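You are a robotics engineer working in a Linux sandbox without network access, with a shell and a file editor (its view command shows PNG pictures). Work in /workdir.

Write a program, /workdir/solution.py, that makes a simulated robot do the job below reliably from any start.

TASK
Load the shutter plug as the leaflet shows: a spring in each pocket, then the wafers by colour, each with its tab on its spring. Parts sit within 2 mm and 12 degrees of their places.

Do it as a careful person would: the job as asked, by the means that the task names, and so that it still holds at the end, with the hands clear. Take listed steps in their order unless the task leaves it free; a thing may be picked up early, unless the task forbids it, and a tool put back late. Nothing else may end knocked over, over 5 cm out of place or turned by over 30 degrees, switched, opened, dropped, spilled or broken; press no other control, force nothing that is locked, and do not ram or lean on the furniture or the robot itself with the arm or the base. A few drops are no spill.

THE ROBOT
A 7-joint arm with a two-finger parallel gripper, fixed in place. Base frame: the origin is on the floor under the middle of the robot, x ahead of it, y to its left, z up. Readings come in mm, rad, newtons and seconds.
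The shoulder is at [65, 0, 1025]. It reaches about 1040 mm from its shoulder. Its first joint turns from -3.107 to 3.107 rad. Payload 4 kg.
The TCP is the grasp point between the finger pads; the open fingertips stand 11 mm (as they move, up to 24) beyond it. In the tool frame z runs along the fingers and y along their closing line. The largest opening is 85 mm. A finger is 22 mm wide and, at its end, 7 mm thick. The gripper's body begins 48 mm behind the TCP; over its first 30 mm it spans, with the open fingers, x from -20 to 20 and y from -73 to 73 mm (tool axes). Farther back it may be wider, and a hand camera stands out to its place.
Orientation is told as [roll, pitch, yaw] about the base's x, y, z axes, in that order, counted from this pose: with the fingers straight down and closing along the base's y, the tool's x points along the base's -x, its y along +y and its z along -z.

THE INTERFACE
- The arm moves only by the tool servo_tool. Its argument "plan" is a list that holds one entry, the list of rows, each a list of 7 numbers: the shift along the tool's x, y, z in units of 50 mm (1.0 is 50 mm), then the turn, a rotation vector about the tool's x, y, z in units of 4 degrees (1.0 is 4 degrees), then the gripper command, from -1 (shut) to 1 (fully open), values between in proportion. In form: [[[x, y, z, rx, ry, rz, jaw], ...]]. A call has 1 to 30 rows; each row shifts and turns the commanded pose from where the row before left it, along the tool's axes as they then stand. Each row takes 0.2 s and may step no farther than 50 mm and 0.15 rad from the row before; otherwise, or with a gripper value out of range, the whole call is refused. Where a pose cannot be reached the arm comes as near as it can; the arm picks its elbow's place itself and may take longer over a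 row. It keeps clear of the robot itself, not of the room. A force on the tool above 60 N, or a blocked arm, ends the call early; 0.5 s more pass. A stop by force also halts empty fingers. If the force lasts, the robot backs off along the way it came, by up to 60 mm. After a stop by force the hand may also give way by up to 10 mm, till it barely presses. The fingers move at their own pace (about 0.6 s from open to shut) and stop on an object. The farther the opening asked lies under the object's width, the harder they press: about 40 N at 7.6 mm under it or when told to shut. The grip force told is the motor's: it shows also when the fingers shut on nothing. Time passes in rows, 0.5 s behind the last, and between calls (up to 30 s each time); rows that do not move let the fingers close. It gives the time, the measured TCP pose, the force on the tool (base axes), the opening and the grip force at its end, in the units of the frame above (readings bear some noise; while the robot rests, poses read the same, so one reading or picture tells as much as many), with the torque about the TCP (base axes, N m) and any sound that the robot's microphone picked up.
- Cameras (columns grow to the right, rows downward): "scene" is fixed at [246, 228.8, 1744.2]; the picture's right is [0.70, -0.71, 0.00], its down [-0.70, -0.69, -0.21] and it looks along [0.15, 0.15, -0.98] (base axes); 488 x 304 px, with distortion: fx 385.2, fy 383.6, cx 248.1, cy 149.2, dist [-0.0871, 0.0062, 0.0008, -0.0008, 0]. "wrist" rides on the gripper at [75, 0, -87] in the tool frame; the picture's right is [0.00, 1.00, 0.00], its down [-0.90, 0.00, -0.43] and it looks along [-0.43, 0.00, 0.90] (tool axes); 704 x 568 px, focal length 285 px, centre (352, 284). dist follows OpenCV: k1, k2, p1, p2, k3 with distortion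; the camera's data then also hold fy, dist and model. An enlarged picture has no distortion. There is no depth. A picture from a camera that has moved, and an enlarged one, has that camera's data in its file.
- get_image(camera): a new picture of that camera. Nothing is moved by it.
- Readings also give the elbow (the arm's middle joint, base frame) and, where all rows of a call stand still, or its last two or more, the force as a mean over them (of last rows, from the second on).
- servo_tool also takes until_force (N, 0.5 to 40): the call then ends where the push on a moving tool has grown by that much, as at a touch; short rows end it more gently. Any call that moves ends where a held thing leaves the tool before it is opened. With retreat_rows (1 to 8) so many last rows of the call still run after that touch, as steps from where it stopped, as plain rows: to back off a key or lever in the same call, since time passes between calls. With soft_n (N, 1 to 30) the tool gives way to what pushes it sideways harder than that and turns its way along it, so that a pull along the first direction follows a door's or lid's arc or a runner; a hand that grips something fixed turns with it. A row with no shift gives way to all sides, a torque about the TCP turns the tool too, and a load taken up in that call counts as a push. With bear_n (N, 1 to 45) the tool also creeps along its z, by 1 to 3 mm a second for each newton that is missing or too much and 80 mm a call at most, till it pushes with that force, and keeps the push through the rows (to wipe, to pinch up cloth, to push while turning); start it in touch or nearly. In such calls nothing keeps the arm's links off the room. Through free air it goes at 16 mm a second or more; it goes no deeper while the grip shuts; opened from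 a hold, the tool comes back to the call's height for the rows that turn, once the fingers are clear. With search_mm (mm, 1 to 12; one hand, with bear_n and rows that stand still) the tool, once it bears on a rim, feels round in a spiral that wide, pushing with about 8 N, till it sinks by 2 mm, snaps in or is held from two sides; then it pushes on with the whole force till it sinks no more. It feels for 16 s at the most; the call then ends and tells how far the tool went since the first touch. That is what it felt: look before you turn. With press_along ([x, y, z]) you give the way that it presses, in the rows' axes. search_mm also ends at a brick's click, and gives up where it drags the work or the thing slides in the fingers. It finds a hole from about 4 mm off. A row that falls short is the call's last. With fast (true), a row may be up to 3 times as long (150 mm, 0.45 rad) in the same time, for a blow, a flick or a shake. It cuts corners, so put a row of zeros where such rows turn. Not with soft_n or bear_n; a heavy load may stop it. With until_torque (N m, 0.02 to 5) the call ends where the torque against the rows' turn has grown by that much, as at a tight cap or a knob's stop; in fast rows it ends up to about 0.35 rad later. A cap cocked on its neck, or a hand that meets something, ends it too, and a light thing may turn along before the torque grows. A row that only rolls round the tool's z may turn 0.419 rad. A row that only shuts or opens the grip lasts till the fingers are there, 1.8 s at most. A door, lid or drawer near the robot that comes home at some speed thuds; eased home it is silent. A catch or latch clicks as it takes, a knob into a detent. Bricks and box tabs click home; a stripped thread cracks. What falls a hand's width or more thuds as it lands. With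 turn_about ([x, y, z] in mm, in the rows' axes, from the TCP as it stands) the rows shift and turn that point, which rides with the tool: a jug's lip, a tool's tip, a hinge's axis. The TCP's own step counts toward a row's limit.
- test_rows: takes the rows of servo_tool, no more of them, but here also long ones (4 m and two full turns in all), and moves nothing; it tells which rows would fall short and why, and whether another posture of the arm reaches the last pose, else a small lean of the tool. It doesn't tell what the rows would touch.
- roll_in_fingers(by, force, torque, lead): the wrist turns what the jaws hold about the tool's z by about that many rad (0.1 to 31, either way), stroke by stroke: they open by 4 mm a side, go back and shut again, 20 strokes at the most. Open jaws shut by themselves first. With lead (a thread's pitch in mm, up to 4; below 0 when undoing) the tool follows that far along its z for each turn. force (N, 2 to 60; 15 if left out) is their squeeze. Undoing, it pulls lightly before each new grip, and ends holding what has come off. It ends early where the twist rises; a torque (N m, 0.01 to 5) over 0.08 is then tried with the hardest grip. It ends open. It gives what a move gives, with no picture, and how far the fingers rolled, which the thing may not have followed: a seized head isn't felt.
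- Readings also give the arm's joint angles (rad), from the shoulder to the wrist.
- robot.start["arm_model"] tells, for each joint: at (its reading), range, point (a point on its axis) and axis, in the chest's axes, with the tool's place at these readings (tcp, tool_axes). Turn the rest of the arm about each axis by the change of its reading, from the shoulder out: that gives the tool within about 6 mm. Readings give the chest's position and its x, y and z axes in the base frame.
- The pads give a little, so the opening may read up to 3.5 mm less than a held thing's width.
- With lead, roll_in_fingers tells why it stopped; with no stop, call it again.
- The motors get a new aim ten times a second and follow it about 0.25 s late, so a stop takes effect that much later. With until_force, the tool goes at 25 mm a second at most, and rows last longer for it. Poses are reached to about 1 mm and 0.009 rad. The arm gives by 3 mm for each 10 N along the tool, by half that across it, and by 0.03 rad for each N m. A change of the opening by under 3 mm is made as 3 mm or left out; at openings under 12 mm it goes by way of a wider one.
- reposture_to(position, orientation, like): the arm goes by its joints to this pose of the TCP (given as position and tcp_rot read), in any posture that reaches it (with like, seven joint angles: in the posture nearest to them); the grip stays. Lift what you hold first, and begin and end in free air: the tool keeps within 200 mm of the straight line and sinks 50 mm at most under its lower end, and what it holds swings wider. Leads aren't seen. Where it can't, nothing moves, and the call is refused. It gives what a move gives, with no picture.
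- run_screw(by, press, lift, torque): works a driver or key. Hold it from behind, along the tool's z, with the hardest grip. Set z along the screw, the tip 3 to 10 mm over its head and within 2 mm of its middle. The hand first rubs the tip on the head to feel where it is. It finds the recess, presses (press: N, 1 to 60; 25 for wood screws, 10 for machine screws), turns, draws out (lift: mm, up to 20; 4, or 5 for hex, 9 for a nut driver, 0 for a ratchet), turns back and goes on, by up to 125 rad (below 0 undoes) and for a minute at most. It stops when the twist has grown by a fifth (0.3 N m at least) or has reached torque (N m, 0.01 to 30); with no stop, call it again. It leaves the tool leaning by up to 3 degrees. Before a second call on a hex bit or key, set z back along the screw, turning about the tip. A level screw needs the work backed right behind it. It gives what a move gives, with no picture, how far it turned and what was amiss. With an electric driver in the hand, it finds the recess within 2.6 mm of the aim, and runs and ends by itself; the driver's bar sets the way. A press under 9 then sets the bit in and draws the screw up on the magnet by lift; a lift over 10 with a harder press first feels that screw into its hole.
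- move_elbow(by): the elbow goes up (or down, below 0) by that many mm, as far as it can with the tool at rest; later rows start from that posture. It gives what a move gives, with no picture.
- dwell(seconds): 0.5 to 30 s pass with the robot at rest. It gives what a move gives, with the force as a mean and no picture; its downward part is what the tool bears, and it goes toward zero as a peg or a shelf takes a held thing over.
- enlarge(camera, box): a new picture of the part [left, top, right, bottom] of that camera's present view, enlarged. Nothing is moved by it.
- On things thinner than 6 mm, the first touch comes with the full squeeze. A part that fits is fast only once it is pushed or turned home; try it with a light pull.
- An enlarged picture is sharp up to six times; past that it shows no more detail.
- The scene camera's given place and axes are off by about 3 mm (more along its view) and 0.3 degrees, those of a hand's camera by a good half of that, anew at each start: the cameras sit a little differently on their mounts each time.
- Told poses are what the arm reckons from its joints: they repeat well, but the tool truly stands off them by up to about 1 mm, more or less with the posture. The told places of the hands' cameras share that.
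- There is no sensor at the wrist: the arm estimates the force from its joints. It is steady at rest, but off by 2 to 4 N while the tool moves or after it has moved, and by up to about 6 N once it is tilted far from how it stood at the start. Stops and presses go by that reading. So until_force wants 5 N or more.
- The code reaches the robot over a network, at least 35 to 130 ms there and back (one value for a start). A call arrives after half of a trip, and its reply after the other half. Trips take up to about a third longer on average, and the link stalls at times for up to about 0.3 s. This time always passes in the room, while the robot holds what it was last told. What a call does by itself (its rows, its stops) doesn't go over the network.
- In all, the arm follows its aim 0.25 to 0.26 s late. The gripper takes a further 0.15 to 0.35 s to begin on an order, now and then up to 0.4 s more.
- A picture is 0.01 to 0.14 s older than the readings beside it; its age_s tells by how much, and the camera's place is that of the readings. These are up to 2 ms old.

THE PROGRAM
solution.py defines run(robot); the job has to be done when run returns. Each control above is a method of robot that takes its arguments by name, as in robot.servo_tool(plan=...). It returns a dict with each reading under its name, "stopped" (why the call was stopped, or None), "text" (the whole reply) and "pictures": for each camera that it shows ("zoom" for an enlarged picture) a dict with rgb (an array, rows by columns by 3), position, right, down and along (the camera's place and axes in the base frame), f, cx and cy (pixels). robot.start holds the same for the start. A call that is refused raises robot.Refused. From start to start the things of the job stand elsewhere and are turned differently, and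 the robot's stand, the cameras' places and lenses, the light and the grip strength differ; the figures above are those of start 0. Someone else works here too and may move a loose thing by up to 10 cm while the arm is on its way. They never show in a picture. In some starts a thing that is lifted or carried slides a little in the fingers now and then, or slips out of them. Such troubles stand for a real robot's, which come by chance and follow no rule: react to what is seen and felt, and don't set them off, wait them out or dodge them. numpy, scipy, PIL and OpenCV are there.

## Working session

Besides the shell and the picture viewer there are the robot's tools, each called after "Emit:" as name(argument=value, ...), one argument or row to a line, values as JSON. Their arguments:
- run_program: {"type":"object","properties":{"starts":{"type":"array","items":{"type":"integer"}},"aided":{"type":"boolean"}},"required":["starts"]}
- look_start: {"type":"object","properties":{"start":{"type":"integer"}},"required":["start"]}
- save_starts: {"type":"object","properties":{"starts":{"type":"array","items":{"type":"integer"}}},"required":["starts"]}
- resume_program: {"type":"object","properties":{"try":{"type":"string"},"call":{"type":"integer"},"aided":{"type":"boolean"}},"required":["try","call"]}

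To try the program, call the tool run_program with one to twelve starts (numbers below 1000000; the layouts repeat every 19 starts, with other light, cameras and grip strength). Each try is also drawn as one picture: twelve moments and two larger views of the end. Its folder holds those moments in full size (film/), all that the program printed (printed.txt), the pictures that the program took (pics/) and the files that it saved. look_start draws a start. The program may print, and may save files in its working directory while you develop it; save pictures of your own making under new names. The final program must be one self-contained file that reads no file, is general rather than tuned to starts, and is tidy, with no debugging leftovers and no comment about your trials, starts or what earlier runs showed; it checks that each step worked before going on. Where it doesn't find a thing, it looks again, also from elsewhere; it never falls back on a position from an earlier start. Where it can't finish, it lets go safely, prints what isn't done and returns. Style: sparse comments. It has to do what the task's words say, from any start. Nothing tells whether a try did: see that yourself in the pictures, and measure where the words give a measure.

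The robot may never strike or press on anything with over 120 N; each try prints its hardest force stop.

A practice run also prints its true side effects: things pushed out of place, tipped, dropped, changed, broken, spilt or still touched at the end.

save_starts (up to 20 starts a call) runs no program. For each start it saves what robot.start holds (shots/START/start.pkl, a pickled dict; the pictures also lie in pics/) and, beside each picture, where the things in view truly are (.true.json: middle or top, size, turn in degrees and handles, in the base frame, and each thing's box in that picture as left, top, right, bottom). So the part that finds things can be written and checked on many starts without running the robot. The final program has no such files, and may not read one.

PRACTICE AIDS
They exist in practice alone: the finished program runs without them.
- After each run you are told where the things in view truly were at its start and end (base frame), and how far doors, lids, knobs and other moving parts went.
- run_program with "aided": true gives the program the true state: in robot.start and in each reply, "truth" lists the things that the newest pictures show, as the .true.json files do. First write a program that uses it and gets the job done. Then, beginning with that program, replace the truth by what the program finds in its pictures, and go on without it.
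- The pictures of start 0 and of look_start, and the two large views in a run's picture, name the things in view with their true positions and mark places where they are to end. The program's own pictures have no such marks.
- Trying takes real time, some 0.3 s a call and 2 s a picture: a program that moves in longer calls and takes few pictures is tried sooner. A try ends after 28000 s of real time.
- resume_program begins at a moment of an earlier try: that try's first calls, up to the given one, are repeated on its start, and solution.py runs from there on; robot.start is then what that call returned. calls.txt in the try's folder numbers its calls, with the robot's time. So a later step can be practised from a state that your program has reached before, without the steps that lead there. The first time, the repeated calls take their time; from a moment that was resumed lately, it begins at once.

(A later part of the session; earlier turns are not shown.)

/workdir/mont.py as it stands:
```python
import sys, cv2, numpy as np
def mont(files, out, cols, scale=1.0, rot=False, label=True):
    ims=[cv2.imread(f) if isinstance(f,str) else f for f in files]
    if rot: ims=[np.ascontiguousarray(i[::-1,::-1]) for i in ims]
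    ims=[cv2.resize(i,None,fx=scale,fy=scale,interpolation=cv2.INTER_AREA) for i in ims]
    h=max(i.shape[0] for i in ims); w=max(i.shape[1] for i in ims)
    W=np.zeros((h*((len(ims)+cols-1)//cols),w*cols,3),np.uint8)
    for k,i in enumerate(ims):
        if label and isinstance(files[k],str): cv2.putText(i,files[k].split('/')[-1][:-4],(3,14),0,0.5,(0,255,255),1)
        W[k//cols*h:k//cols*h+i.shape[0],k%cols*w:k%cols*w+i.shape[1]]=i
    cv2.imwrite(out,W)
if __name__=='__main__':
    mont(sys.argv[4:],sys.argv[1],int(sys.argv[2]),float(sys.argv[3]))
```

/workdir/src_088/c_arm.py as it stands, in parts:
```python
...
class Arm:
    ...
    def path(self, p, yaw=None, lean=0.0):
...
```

Emit:
run_program(
  starts=[7000,7001,7002,7003,7004,7005,7006,7007,7008,7009,7010,7011],
)

```text
start 7000: the program ran to its end; ended at 1131 s after 673 calls; force stops 0; side effects: none; picture: runs/088_start7000/film.png
truly, at the start (base frame, mm): copper wafer middle [621.0, 317.0, 763.0], turned -13.0 degrees; wafer spring middle [361.0, 423.0, 762.0], turned -34.0 degrees; steel wafer middle [567.0, 329.0, 763.0], turned -13.0 degrees; steel wafer middle [539.0, 336.0, 763.0], turned -13.0 degrees; copper wafer middle [594.0, 323.0, 763.0], turned -13.0 degrees; wafer holder middle [553.0, 331.0, 749.0], turned -13.0 degrees; spring holder middle [388.0, 405.0, 750.0], turned -34.0 degrees
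truly, at the end (base frame, mm): wafer spring middle [523.0, 513.0, 778.0], turned 121.0 degrees; copper wafer middle [536.0, 491.0, 778.0], turned -44.0 degrees; wafer spring middle [535.0, 480.0, 778.0], turned -163.0 degrees; brass wafer middle [539.0, 484.0, 779.0], turned 135.0 degrees; wafer spring middle [532.0, 504.0, 778.0], turned -70.0 degrees; steel wafer middle [530.0, 493.0, 778.0], turned 135.0 degrees; wafer spring middle [541.0, 495.0, 778.0], turned 73.0 degrees; steel wafer middle [527.0, 500.0, 778.0], turned -45.0 degrees; wafer spring middle [526.0, 489.0, 778.0], turned 29.0 degrees; copper wafer middle [518.0, 509.0, 778.0], turned -45.0 degrees; wafer spring middle [516.0, 498.0, 778.0], turned -89.0 degrees; brass wafer middle [521.0, 503.0, 778.0], turned 135.0 degrees; wafer holder middle [552.0, 331.0, 749.0], turned -13.0 degrees; shutter plug middle [529.0, 496.0, 776.0], turned -45.0 degrees; spring holder middle [389.0, 405.0, 750.0], turned -34.0 degrees; leaflet middle [622.0, 702.0, 873.0], turned -55.0 degrees
Trying again: stopped in row 4: the held thing left the tool; the commanded pose is now the measured one
Trying again: the fingers do not hold the part
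Done: six springs and six wafers are in.

start 7001: the program ran to its end; ended at 1426 s after 872 calls; force stops 0; side effects: none; picture: runs/088_start7001/film.png
truly, at the start (base frame, mm): brass wafer middle [458.0, 339.0, 763.0], turned -39.0 degrees; copper wafer middle [524.0, 286.0, 763.0], turned -39.0 degrees
truly, at the end (base frame, mm): wafer spring middle [482.0, 461.0, 778.0], turned 120.0 degrees; copper wafer middle [503.0, 453.0, 779.0], turned -45.0 degrees; wafer spring middle [507.0, 458.0, 778.0], turned -18.0 degrees; brass wafer middle [506.0, 447.0, 779.0], turned 135.0 degrees; wafer spring middle [501.0, 442.0, 778.0], turned 61.0 degrees; steel wafer middle [496.0, 456.0, 778.0], turned 135.0 degrees; wafer spring middle [491.0, 452.0, 778.0], turned -162.0 degrees; steel wafer middle [494.0, 462.0, 779.0], turned -45.0 degrees; wafer spring middle [498.0, 467.0, 778.0], turned -96.0 degrees; copper wafer middle [484.0, 472.0, 778.0], turned -45.0 degrees; wafer spring middle [489.0, 476.0, 778.0], turned -29.0 degrees; brass wafer middle [487.0, 465.0, 778.0], turned 135.0 degrees; wafer holder middle [490.0, 311.0, 749.0], turned -39.0 degrees; shutter plug middle [495.0, 459.0, 776.0], turned -45.0 degrees; spring holder middle [354.0, 559.0, 750.0], turned -45.0 degrees
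Trying again: stopped in row 3: the held thing left the tool; the commanded pose is now the measured one
Trying again: stopped in row 4: the held thing left the tool; the commanded pose is now the measured one
Trying again: stopped in row 16: the held thing left the tool; the commanded pose is now the measured one
Trying again: the fingers do not hold the part
Trying again: stopped in row 6: the held thing left the tool; the commanded pose is now the measured one
Trying again: stopped in row 17: the held thing left the tool; the commanded pose is now the measured one
Trying again: stopped in row 27: the held thing left the tool; the commanded pose is now the measured one
Done: six springs and six wafers are in.

start 7002: the program ran to its end; ended at 822 s after 522 calls; force stops 0; side effects: none; picture: runs/088_start7002/film.png
truly, at the start (base frame, mm): wafer spring middle [256.0, 492.0, 746.0], turned 28.0 degrees; copper wafer middle [697.0, 199.0, 763.0], turned -42.0 degrees; wafer spring middle [375.0, 518.0, 746.0], turned 9.0 degrees; brass wafer middle [614.0, 275.0, 763.0], turned -42.0 degrees; wafer spring middle [272.0, 453.0, 746.0], turned 58.0 degrees; steel wafer middle [655.0, 237.0, 763.0], turned -42.0 degrees; wafer spring middle [315.0, 404.0, 746.0], turned 174.0 degrees; steel wafer middle [635.0, 256.0, 763.0], turned -42.0 degrees; copper wafer middle [676.0, 218.0, 763.0], turned -42.0 degrees; brass wafer middle [593.0, 293.0, 763.0], turned -42.0 degrees; shutter plug middle [495.0, 389.0, 776.0], turned -45.0 degrees; wafer holder middle [644.0, 245.0, 749.0], turned -42.0 degrees; spring holder middle [354.0, 488.0, 750.0], turned -45.0 degrees; leaflet middle [597.0, 523.0, 873.0], turned -48.0 degrees
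truly, at the end (base frame, mm): wafer spring middle [483.0, 390.0, 778.0], turned 36.0 degrees; copper wafer middle [503.0, 383.0, 779.0], turned -45.0 degrees; wafer spring middle [499.0, 396.0, 778.0], turned -61.0 degrees; brass wafer middle [505.0, 376.0, 778.0], turned 135.0 degrees; wafer spring middle [507.0, 387.0, 778.0], turned 61.0 degrees; steel wafer middle [496.0, 386.0, 778.0], turned 135.0 degrees; wafer spring middle [501.0, 372.0, 778.0], turned 180.0 degrees; steel wafer middle [494.0, 392.0, 778.0], turned -45.0 degrees; wafer spring middle [491.0, 381.0, 778.0], turned 18.0 degrees; copper wafer middle [485.0, 401.0, 778.0], turned -45.0 degrees; wafer spring middle [489.0, 405.0, 778.0], turned 60.0 degrees; brass wafer middle [487.0, 395.0, 778.0], turned 135.0 degrees; shutter plug middle [495.0, 388.0, 776.0], turned -45.0 degrees; wafer holder middle [644.0, 245.0, 749.0], turned -43.0 degrees; leaflet middle [597.0, 523.0, 873.0], turned -48.0 degrees; spring holder middle [354.0, 488.0, 750.0], turned -45.0 degrees
Trying again: stopped in row 5: the held thing left the tool; the commanded pose is now the measured one
Trying again: stopped in row 5: the held thing left the tool; the commanded pose is now the measured one
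Done: six springs and six wafers are in.

start 7003: the program ran to its end; ended at 661 s after 412 calls; force stops 0; side effects: none; picture: runs/088_start7003/film.png
truly, at the start (base frame, mm): copper wafer middle [522.0, 134.0, 763.0], turned -18.0 degrees; wafer spring middle [245.0, 485.0, 746.0], turned 81.0 degrees; brass wafer middle [415.0, 168.0, 763.0], turned -18.0 degrees; wafer spring middle [269.0, 457.0, 746.0], turned -172.0 degrees; steel wafer middle [468.0, 151.0, 763.0], turned -18.0 degrees; wafer spring middle [354.0, 525.0, 746.0], turned 85.0 degrees; steel wafer middle [442.0, 160.0, 763.0], turned -18.0 degrees; copper wafer middle [495.0, 143.0, 763.0], turned -18.0 degrees; wafer holder middle [455.0, 154.0, 749.0], turned -18.0 degrees; shutter plug middle [424.0, 389.0, 776.0], turned -45.0 degrees
truly, at the end (base frame, mm): wafer spring middle [430.0, 372.0, 778.0], turned 90.0 degrees; copper wafer middle [431.0, 383.0, 778.0], turned -45.0 degrees; wafer spring middle [411.0, 391.0, 778.0], turned 165.0 degrees; brass wafer middle [434.0, 377.0, 778.0], turned 135.0 degrees; wafer spring middle [436.0, 388.0, 778.0], turned -87.0 degrees; steel wafer middle [425.0, 386.0, 779.0], turned 135.0 degrees; wafer spring middle [420.0, 382.0, 778.0], turned 87.0 degrees; steel wafer middle [422.0, 393.0, 778.0], turned -45.0 degrees; wafer spring middle [418.0, 406.0, 778.0], turned -90.0 degrees; copper wafer middle [413.0, 402.0, 778.0], turned -45.0 degrees; wafer spring middle [427.0, 397.0, 778.0], turned -2.0 degrees; brass wafer middle [416.0, 395.0, 778.0], turned 134.0 degrees; shutter plug middle [424.0, 389.0, 776.0], turned -45.0 degrees; wafer holder middle [453.0, 154.0, 749.0], turned -18.0 degrees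; spring holder middle [283.0, 488.0, 750.0], turned -45.0 degrees; leaflet middle [565.0, 588.0, 873.0], turned -53.0 degrees
Done: six springs and six wafers are in.

start 7004: the program ran to its end; ended at 746 s after 467 calls; force stops 0; side effects: none; picture: runs/088_start7004/film.png
truly, at the start (base frame, mm): brass wafer middle [570.0, 180.0, 763.0], turned -28.0 degrees; steel wafer middle [620.0, 154.0, 763.0], turned -28.0 degrees; steel wafer middle [595.0, 167.0, 763.0], turned -28.0 degrees; brass wafer middle [546.0, 193.0, 763.0], turned -28.0 degrees; spring holder middle [389.0, 453.0, 750.0], turned -45.0 degrees; shutter plug middle [530.0, 354.0, 776.0], turned -45.0 degrees
truly, at the end (base frame, mm): wafer spring middle [542.0, 353.0, 778.0], turned -174.0 degrees; copper wafer middle [537.0, 348.0, 779.0], turned -44.0 degrees; wafer spring middle [517.0, 355.0, 778.0], turned -98.0 degrees; brass wafer middle [540.0, 342.0, 778.0], turned 135.0 degrees; wafer spring middle [524.0, 371.0, 778.0], turned 120.0 degrees; steel wafer middle [531.0, 351.0, 778.0], turned 135.0 degrees; wafer spring middle [527.0, 346.0, 778.0], turned -138.0 degrees; steel wafer middle [528.0, 357.0, 778.0], turned -45.0 degrees; wafer spring middle [533.0, 362.0, 778.0], turned -42.0 degrees; copper wafer middle [519.0, 366.0, 778.0], turned -45.0 degrees; wafer spring middle [535.0, 337.0, 778.0], turned 117.0 degrees; brass wafer middle [522.0, 360.0, 778.0], turned 135.0 degrees; shutter plug middle [530.0, 354.0, 776.0], turned -45.0 degrees; wafer holder middle [607.0, 159.0, 749.0], turned -28.0 degrees; spring holder middle [389.0, 453.0, 750.0], turned -45.0 degrees; leaflet middle [602.0, 571.0, 873.0], turned -47.0 degrees
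Trying again: stopped in row 1: the held thing left the tool; the commanded pose is now the measured one
Done: six springs and six wafers are in.

start 7005: the program ran to its end; ended at 702 s after 437 calls; force stops 0; side effects: none; picture: runs/088_start7005/film.png
truly, at the start (base frame, mm): brass wafer middle [558.0, 290.0, 763.0], turned -76.0 degrees; steel wafer middle [572.0, 236.0, 763.0], turned -76.0 degrees; steel wafer middle [565.0, 263.0, 763.0], turned -76.0 degrees; copper wafer middle [578.0, 208.0, 763.0], turned -76.0 degrees; brass wafer middle [551.0, 317.0, 763.0], turned -76.0 degrees; spring holder middle [283.0, 488.0, 750.0], turned -45.0 degrees; shutter plug middle [424.0, 389.0, 776.0], turned -45.0 degrees
truly, at the end (base frame, mm): wafer spring middle [410.0, 391.0, 778.0], turned 62.0 degrees; copper wafer middle [431.0, 384.0, 778.0], turned -45.0 degrees; wafer spring middle [435.0, 389.0, 778.0], turned 88.0 degrees; brass wafer middle [433.0, 378.0, 778.0], turned 135.0 degrees; wafer spring middle [429.0, 373.0, 778.0], turned -42.0 degrees; steel wafer middle [424.0, 387.0, 778.0], turned 135.0 degrees; wafer spring middle [426.0, 398.0, 778.0], turned 165.0 degrees; steel wafer middle [421.0, 394.0, 778.0], turned -45.0 degrees; wafer spring middle [419.0, 382.0, 778.0], turned 152.0 degrees; copper wafer middle [412.0, 402.0, 778.0], turned -45.0 degrees; wafer spring middle [417.0, 407.0, 778.0], turned 2.0 degrees; brass wafer middle [415.0, 396.0, 778.0], turned 135.0 degrees; shutter plug middle [423.0, 390.0, 776.0], turned -45.0 degrees; wafer holder middle [566.0, 249.0, 749.0], turned -76.0 degrees; spring holder middle [283.0, 488.0, 750.0], turned -45.0 degrees; leaflet middle [611.0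, 517.0, 873.0], turned -48.0 degrees
Done: six springs and six wafers are in.

start 7006: the program ran to its end; ended at 1402 s after 829 calls; force stops 0; side effects: none; picture: runs/088_start7006/film.png
truly, at the start (base frame, mm): spring holder middle [319.0, 456.0, 750.0], turned -45.0 degrees; shutter plug middle [460.0, 354.0, 776.0], turned -45.0 degrees
truly, at the end (base frame, mm): wafer spring middle [456.0, 345.0, 778.0], turned -151.0 degrees; copper wafer middle [467.0, 348.0, 778.0], turned -45.0 degrees; wafer spring middle [465.0, 337.0, 778.0], turned -58.0 degrees; brass wafer middle [470.0, 341.0, 779.0], turned 135.0 degrees; wafer spring middle [472.0, 353.0, 778.0], turned -100.0 degrees; steel wafer middle [461.0, 350.0, 778.0], turned 135.0 degrees; wafer spring middle [447.0, 355.0, 778.0], turned -1.0 degrees; steel wafer middle [458.0, 357.0, 778.0], turned -45.0 degrees; wafer spring middle [453.0, 371.0, 778.0], turned 150.0 degrees; copper wafer middle [449.0, 366.0, 778.0], turned -45.0 degrees; wafer spring middle [462.0, 362.0, 778.0], turned -109.0 degrees; brass wafer middle [452.0, 359.0, 778.0], turned 136.0 degrees; wafer holder middle [440.0, 221.0, 749.0], turned -29.0 degrees; shutter plug middle [460.0, 353.0, 776.0], turned -45.0 degrees; spring holder middle [319.0, 456.0, 750.0], turned -45.0 degrees; leaflet middle [584.0, 556.0, 873.0], turned -43.0 degrees
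Trying again: stopped in row 3: the held thing left the tool; the commanded pose is now the measured one
Trying again: stopped in row 7: the held thing left the tool; the commanded pose is now the measured one
Trying again: stopped in row 5: the held thing left the tool; the commanded pose is now the measured one
Trying again: stopped in row 6: the held thing left the tool; the commanded pose is now the measured one
Trying again: stopped in row 5: the held thing left the tool; the commanded pose is now the measured one
Trying again: stopped in row 14: the held thing left the tool; the commanded pose is now the measured one
Done: six springs and six wafers are in.

start 7007: the program ran to its end; ended at 699 s after 425 calls; force stops 0; side effects: none; picture: runs/088_start7007/film.png
truly, at the start (base frame, mm): copper wafer middle [494.0, 129.0, 763.0], turned -31.0 degrees; brass wafer middle [398.0, 187.0, 763.0], turned -31.0 degrees; steel wafer middle [446.0, 158.0, 763.0], turned -31.0 degrees; steel wafer middle [422.0, 173.0, 763.0], turned -31.0 degrees; copper wafer middle [470.0, 144.0, 763.0], turned -31.0 degrees; brass wafer middle [374.0, 202.0, 763.0], turned -31.0 degrees; shutter plug middle [460.0, 354.0, 776.0], turned -45.0 degrees; spring holder middle [318.0, 453.0, 750.0], turned -45.0 degrees; leaflet middle [551.0, 513.0, 873.0], turned -48.0 degrees; wafer holder middle [433.0, 164.0, 749.0], turned -31.0 degrees
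truly, at the end (base frame, mm): wafer spring middle [472.0, 352.0, 778.0], turned -93.0 degrees; copper wafer middle [468.0, 347.0, 779.0], turned -46.0 degrees; wafer spring middle [447.0, 354.0, 778.0], turned -179.0 degrees; brass wafer middle [470.0, 341.0, 778.0], turned 135.0 degrees; wafer spring middle [454.0, 370.0, 778.0], turned 51.0 degrees; steel wafer middle [461.0, 350.0, 778.0], turned 135.0 degrees; wafer spring middle [463.0, 361.0, 778.0], turned 150.0 degrees; steel wafer middle [458.0, 356.0, 778.0], turned -45.0 degrees; wafer spring middle [466.0, 336.0, 778.0], turned -97.0 degrees; copper wafer middle [449.0, 366.0, 778.0], turned -45.0 degrees; wafer spring middle [456.0, 345.0, 778.0], turned 162.0 degrees; brass wafer middle [452.0, 359.0, 778.0], turned 135.0 degrees; wafer holder middle [432.0, 165.0, 749.0], turned -31.0 degrees; shutter plug middle [460.0, 353.0, 776.0], turned -45.0 degrees; leaflet middle [551.0, 513.0, 873.0], turned -48.0 degrees; spring holder middle [318.0, 453.0, 750.0], turned -45.0 degrees
Done: six springs and six wafers are in.

start 7008: the program ran to its end; ended at 810 s after 471 calls; force stops 0; side effects: none; picture: runs/088_start7008/film.png
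truly, at the start (base frame, mm): steel wafer middle [674.0, 360.0, 763.0], turned -43.0 degrees; steel wafer middle [654.0, 379.0, 763.0], turned -43.0 degrees; brass wafer middle [613.0, 417.0, 763.0], turned -43.0 degrees; spring holder middle [309.0, 372.0, 750.0], turned -41.0 degrees
truly, at the end (base frame, mm): wafer spring middle [447.0, 426.0, 778.0], turned 119.0 degrees; copper wafer middle [467.0, 419.0, 778.0], turned -45.0 degrees; wafer spring middle [471.0, 423.0, 778.0], turned 117.0 degrees; brass wafer middle [470.0, 412.0, 779.0], turned 137.0 degrees; wafer spring middle [456.0, 417.0, 778.0], turned 91.0 degrees; steel wafer middle [460.0, 422.0, 778.0], turned 135.0 degrees; wafer spring middle [462.0, 433.0, 778.0], turned -57.0 degrees; steel wafer middle [458.0, 428.0, 778.0], turned -45.0 degrees; wafer spring middle [453.0, 442.0, 778.0], turned -107.0 degrees; copper wafer middle [448.0, 437.0, 778.0], turned -45.0 degrees; wafer spring middle [465.0, 408.0, 778.0], turned -150.0 degrees; brass wafer middle [451.0, 431.0, 778.0], turned 135.0 degrees; shutter plug middle [459.0, 424.0, 776.0], turned -45.0 degrees; spring holder middle [309.0, 372.0, 750.0], turned -41.0 degrees; wafer holder middle [663.0, 369.0, 749.0], turned -43.0 degrees
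Done: six springs and six wafers are in.

start 7009: the program ran to its end; ended at 1757 s after 1076 calls; force stops 0; side effects: none; picture: runs/088_start7009/film.png
truly, at the start (base frame, mm): brass wafer middle [635.0, 313.0, 763.0], turned -26.0 degrees; steel wafer middle [685.0, 288.0, 763.0], turned -26.0 degrees; steel wafer middle [660.0, 300.0, 763.0], turned -26.0 degrees; wafer spring middle [475.0, 423.0, 746.0], turned 121.0 degrees; brass wafer middle [610.0, 325.0, 763.0], turned -26.0 degrees
truly, at the end (base frame, mm): wafer spring middle [542.0, 423.0, 778.0], turned 72.0 degrees; copper wafer middle [538.0, 419.0, 779.0], turned -44.0 degrees; wafer spring middle [517.0, 426.0, 778.0], turned 150.0 degrees; brass wafer middle [540.0, 412.0, 778.0], turned 136.0 degrees; wafer spring middle [533.0, 432.0, 778.0], turned 13.0 degrees; steel wafer middle [531.0, 421.0, 778.0], turned 135.0 degrees; wafer spring middle [536.0, 407.0, 778.0], turned 90.0 degrees; steel wafer middle [529.0, 428.0, 778.0], turned -45.0 degrees; wafer spring middle [526.0, 417.0, 778.0], turned -118.0 degrees; copper wafer middle [519.0, 437.0, 779.0], turned -45.0 degrees; wafer spring middle [524.0, 442.0, 778.0], turned -149.0 degrees; brass wafer middle [522.0, 430.0, 778.0], turned 135.0 degrees; shutter plug middle [530.0, 424.0, 776.0], turned -45.0 degrees; wafer holder middle [673.0, 293.0, 749.0], turned -26.0 degrees; spring holder middle [389.0, 523.0, 750.0], turned -45.0 degrees
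Trying again: stopped in row 7: the held thing left the tool; the commanded pose is now the measured one
Trying again: stopped in row 8: the held thing left the tool; the commanded pose is now the measured one
Trying again: stopped in row 7: the held thing left the tool; the commanded pose is now the measured one
Trying again: stopped in row 4: the held thing left the tool; the commanded pose is now the measured one
Done: six springs and six wafers are in.

start 7010: the program ran to its end; ended at 1044 s after 615 calls; force stops 0; side effects: none; picture: runs/088_start7010/film.png
truly, at the start (base frame, mm): wafer spring middle [284.0, 681.0, 746.0], turned 17.0 degrees; copper wafer middle [569.0, 274.0, 763.0], turned -28.0 degrees; wafer spring middle [223.0, 639.0, 746.0], turned 162.0 degrees; brass wafer middle [470.0, 327.0, 763.0], turned -28.0 degrees; wafer spring middle [294.0, 573.0, 746.0], turned 73.0 degrees; steel wafer middle [519.0, 301.0, 763.0], turned -28.0 degrees; steel wafer middle [495.0, 314.0, 763.0], turned -28.0 degrees; copper wafer middle [544.0, 287.0, 763.0], turned -28.0 degrees; brass wafer middle [445.0, 340.0, 763.0], turned -28.0 degrees; wafer holder middle [506.0, 306.0, 749.0], turned -28.0 degrees; shutter plug middle [460.0, 495.0, 776.0], turned -45.0 degrees
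truly, at the end (base frame, mm): wafer spring middle [465.0, 478.0, 778.0], turned -119.0 degrees; copper wafer middle [467.0, 490.0, 779.0], turned -45.0 degrees; wafer spring middle [446.0, 497.0, 778.0], turned 148.0 degrees; brass wafer middle [469.0, 483.0, 778.0], turned 135.0 degrees; wafer spring middle [471.0, 494.0, 778.0], turned 151.0 degrees; steel wafer middle [460.0, 492.0, 778.0], turned 135.0 degrees; wafer spring middle [453.0, 513.0, 778.0], turned -146.0 degrees; steel wafer middle [457.0, 499.0, 778.0], turned -45.0 degrees; wafer spring middle [462.0, 503.0, 778.0], turned 127.0 degrees; copper wafer middle [448.0, 508.0, 778.0], turned -45.0 degrees; wafer spring middle [456.0, 488.0, 778.0], turned -35.0 degrees; brass wafer middle [451.0, 501.0, 778.0], turned 135.0 degrees; shutter plug middle [459.0, 495.0, 776.0], turned -45.0 degrees; wafer holder middle [505.0, 306.0, 749.0], turned -28.0 degrees; spring holder middle [318.0, 594.0, 750.0], turned -45.0 degrees; leaflet middle [706.0, 607.0, 873.0], turned -58.0 degrees
Trying again: stopped in row 4: the held thing left the tool; the commanded pose is now the measured one
Trying again: stopped in row 29: the held thing left the tool; the commanded pose is now the measured one
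Done: six springs and six wafers are in.

start 7011: the program ran to its end; ended at 667 s after 409 calls; force stops 0; side effects: none; picture: runs/088_start7011/film.png
truly, at the start (base frame, mm): copper wafer middle [648.0, 185.0, 763.0], turned -56.0 degrees; wafer spring middle [334.0, 623.0, 746.0], turned 161.0 degrees; brass wafer middle [585.0, 278.0, 763.0], turned -56.0 degrees; wafer spring middle [354.0, 578.0, 746.0], turned -155.0 degrees; steel wafer middle [617.0, 232.0, 763.0], turned -56.0 degrees; wafer spring middle [333.0, 544.0, 746.0], turned -178.0 degrees; steel wafer middle [601.0, 255.0, 763.0], turned -56.0 degrees; copper wafer middle [632.0, 209.0, 763.0], turned -56.0 degrees; wafer spring middle [412.0, 499.0, 746.0], turned 137.0 degrees; brass wafer middle [570.0, 302.0, 763.0], turned -56.0 degrees; wafer holder middle [608.0, 243.0, 749.0], turned -56.0 degrees; shutter plug middle [460.0, 424.0, 776.0], turned -45.0 degrees; leaflet middle [679.0, 510.0, 873.0], turned -48.0 degrees; spring holder middle [318.0, 523.0, 750.0], turned -45.0 degrees
truly, at the end (base frame, mm): wafer spring middle [466.0, 408.0, 778.0], turned -96.0 degrees; copper wafer middle [467.0, 419.0, 778.0], turned -45.0 degrees; wafer spring middle [456.0, 417.0, 778.0], turned 152.0 degrees; brass wafer middle [470.0, 412.0, 778.0], turned 136.0 degrees; wafer spring middle [447.0, 426.0, 778.0], turned -149.0 degrees; steel wafer middle [461.0, 421.0, 779.0], turned 135.0 degrees; wafer spring middle [463.0, 432.0, 778.0], turned 72.0 degrees; steel wafer middle [458.0, 428.0, 778.0], turned -45.0 degrees; wafer spring middle [472.0, 423.0, 778.0], turned -72.0 degrees; copper wafer middle [449.0, 437.0, 778.0], turned -45.0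 degrees; wafer spring middle [453.0, 441.0, 778.0], turned 155.0 degrees; brass wafer middle [452.0, 430.0, 778.0], turned 135.0 degrees; shutter plug middle [460.0, 424.0, 776.0], turned -45.0 degrees; wafer holder middle [607.0, 243.0, 749.0], turned -56.0 degrees; spring holder middle [318.0, 523.0, 750.0], turned -45.0 degrees; leaflet middle [679.0, 510.0, 873.0], turned -48.0 degrees
Done: six springs and six wafers are in.
```

```bash
cd /workdir && ls runs/088_start7001 runs/088_start7001/film; cat > /tmp/ends.txt <<'E'
7000 529 496 | 523 513;535 480;532 504;541 495;526 489;516 498 | c 536 491 -44;b 539 484 135;s 530 493 135;s 527 500 -45;c 518 509 -45;b 521 503 135
7001 495 459 | 482 461;507 458;501 442;491 452;498 467;489 476 | c 503 453 -45;b 506 447 135;s 496 456 135;s 494 462 -45;c 484 472 -45;b 487 465 135
7002 495 388 | 483 390;499 396;507 387;501 372;491 381;489 405 | c 503 383 -45;b 505 376 135;s 496 386 135;s 494 392 -45;c 485 401 -45;b 487 395 135
7003 424 389 | 430 372;411 391;436 388;420 382;418 406;427 397 | c 431 383 -45;b 434 377 135;s 425 386 135;s 422 393 -45;c 413 402 -45;b 416 395 134
7004 530 354 | 542 353;517 355;524 371;527 346;533 362;535 337 | c 537 348 -44;b 540 342 135;s 531 351 135;s 528 357 -45;c 519 366 -45;b 522 360 135
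7005 423 390 | 410 391;435 389;429 373;426 398;419 382;417 407 | c 431 384 -45;b 433 378 135;s 424 387 135;s 421 394 -45;c 412 402 -45;b 415 396 135
7006 460 353 | 456 345;465 337;472 353;447 355;453 371;462 362 | c 467 348 -45;b 470 341 135;s 461 350 135;s 458 357 -45;c 449 366 -45;b 452 359 136
7007 460 353 | 472 352;447 354;454 370;463 361;466 336;456 345 | c 468 347 -46;b 470 341 135;s 461 350 135;s 458 356 -45;c 449 366 -45;b 452 359 135
7008 459 424 | 447 426;471 423;456 417;462 433;453 442;465 408 | c 467 419 -45;b 470 412 137;s 460 422 135;s 458 428 -45;c 448 437 -45;b 451 431 135
7009 530 424 | 542 423;517 426;533 432;536 407;526 417;524 442 | c 538 419 -44;b 540 412 136;s 531 421 135;s 529 428 -45;c 519 437 -45;b 522 430 135
7010 459 495 | 465 478;446 497;471 494;453 513;462 503;456 488 | c 467 490 -45;b 469 483 135;s 460 492 135;s 457 499 -45;c 448 508 -45;b 451 501 135
7011 460 424 | 466 408;456 417;447 426;463 432;472 423;453 441 | c 467 419 -45;b 470 412 136;s 461 421 135;s 458 428 -45;c 449 437 -45;b 452 430 135
E
python3 - <<'E'
import numpy as np
c=np.sqrt(.5); R=np.array([[c,c],[-c,c]])
for l in open('/tmp/ends.txt'):
    h,s,w=l.split('|'); n,*p=h.split(); p=np.array(p,float)
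    S=sorted(((np.array(x.split(),float)-p)@R).tolist() for x in s.split(';'))
    W=sorted((((np.array(x.split()[1:3],float)-p)@R).tolist(),x.split()[0],float(x.split()[3])) for x in w.split(';'))
    sd=lambda k:1-2*(k%2)
    es=max(np.hypot(q[0]-(k-2.5)*6.5,q[1]-7.8*sd(k)) for k,q in enumerate(S))
    ew=max(np.hypot(q[0][0]-(k-2.5)*6.5,q[0][1]-1.4*sd(k)) for k,q in enumerate(W))
    ea=max(abs(q[2]-(-45 if k%2==0 else 135)) for k,q in enumerate(W))
    print(n,''.join(q[1] for q in W),round(es,1),round(ew,1),ea)
E
python3 - <<'E'
import sys,glob; sys.path.insert(0,'/workdir')
import mont,cv2
ims=[]
for n in range(7000,7012):
    f=sorted(glob.glob(f'/workdir/runs/088_start{n}/pics/*zoom*.png'),key=lambda f:int(f.split('/')[-1].split('_')[0]))[-2]
    i=cv2.imread(f); cv2.putText(i,str(n),(5,30),0,1,(0,255,255),2); ims.append(i)
mont.mont(ims,'/tmp/m.png',4,0.6)
E
```

```text
runs/088_start7001:
calls.txt
film
film.png
pics
printed.txt
solution.py

runs/088_start7001/film:
00_0s.png
01_44s.png
02_89s.png
03_127s.png
04_209s.png
05_326s.png
06_497s.png
07_652s.png
08_809s.png
09_946s.png
10_1167s.png
11_1426s.png
7000 cbsscb 1.0 1.3 1.0
7001 cbsscb 1.1 0.7 0.0
7002 cbsscb 1.1 1.3 0.0
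7003 cbsscb 1.1 1.0 1.0
7004 cbsscb 1.0 0.9 1.0
7005 cbsscb 0.8 1.0 0.0
7006 cbsscb 1.7 1.3 1.0
7007 cbsscb 0.8 0.7 1.0
7008 cbsscb 1.2 1.3 2.0
7009 cbsscb 1.1 0.9 1.0
7010 cbsscb 1.0 1.0 0.0
7011 cbsscb 1.1 1.3 1.0
```

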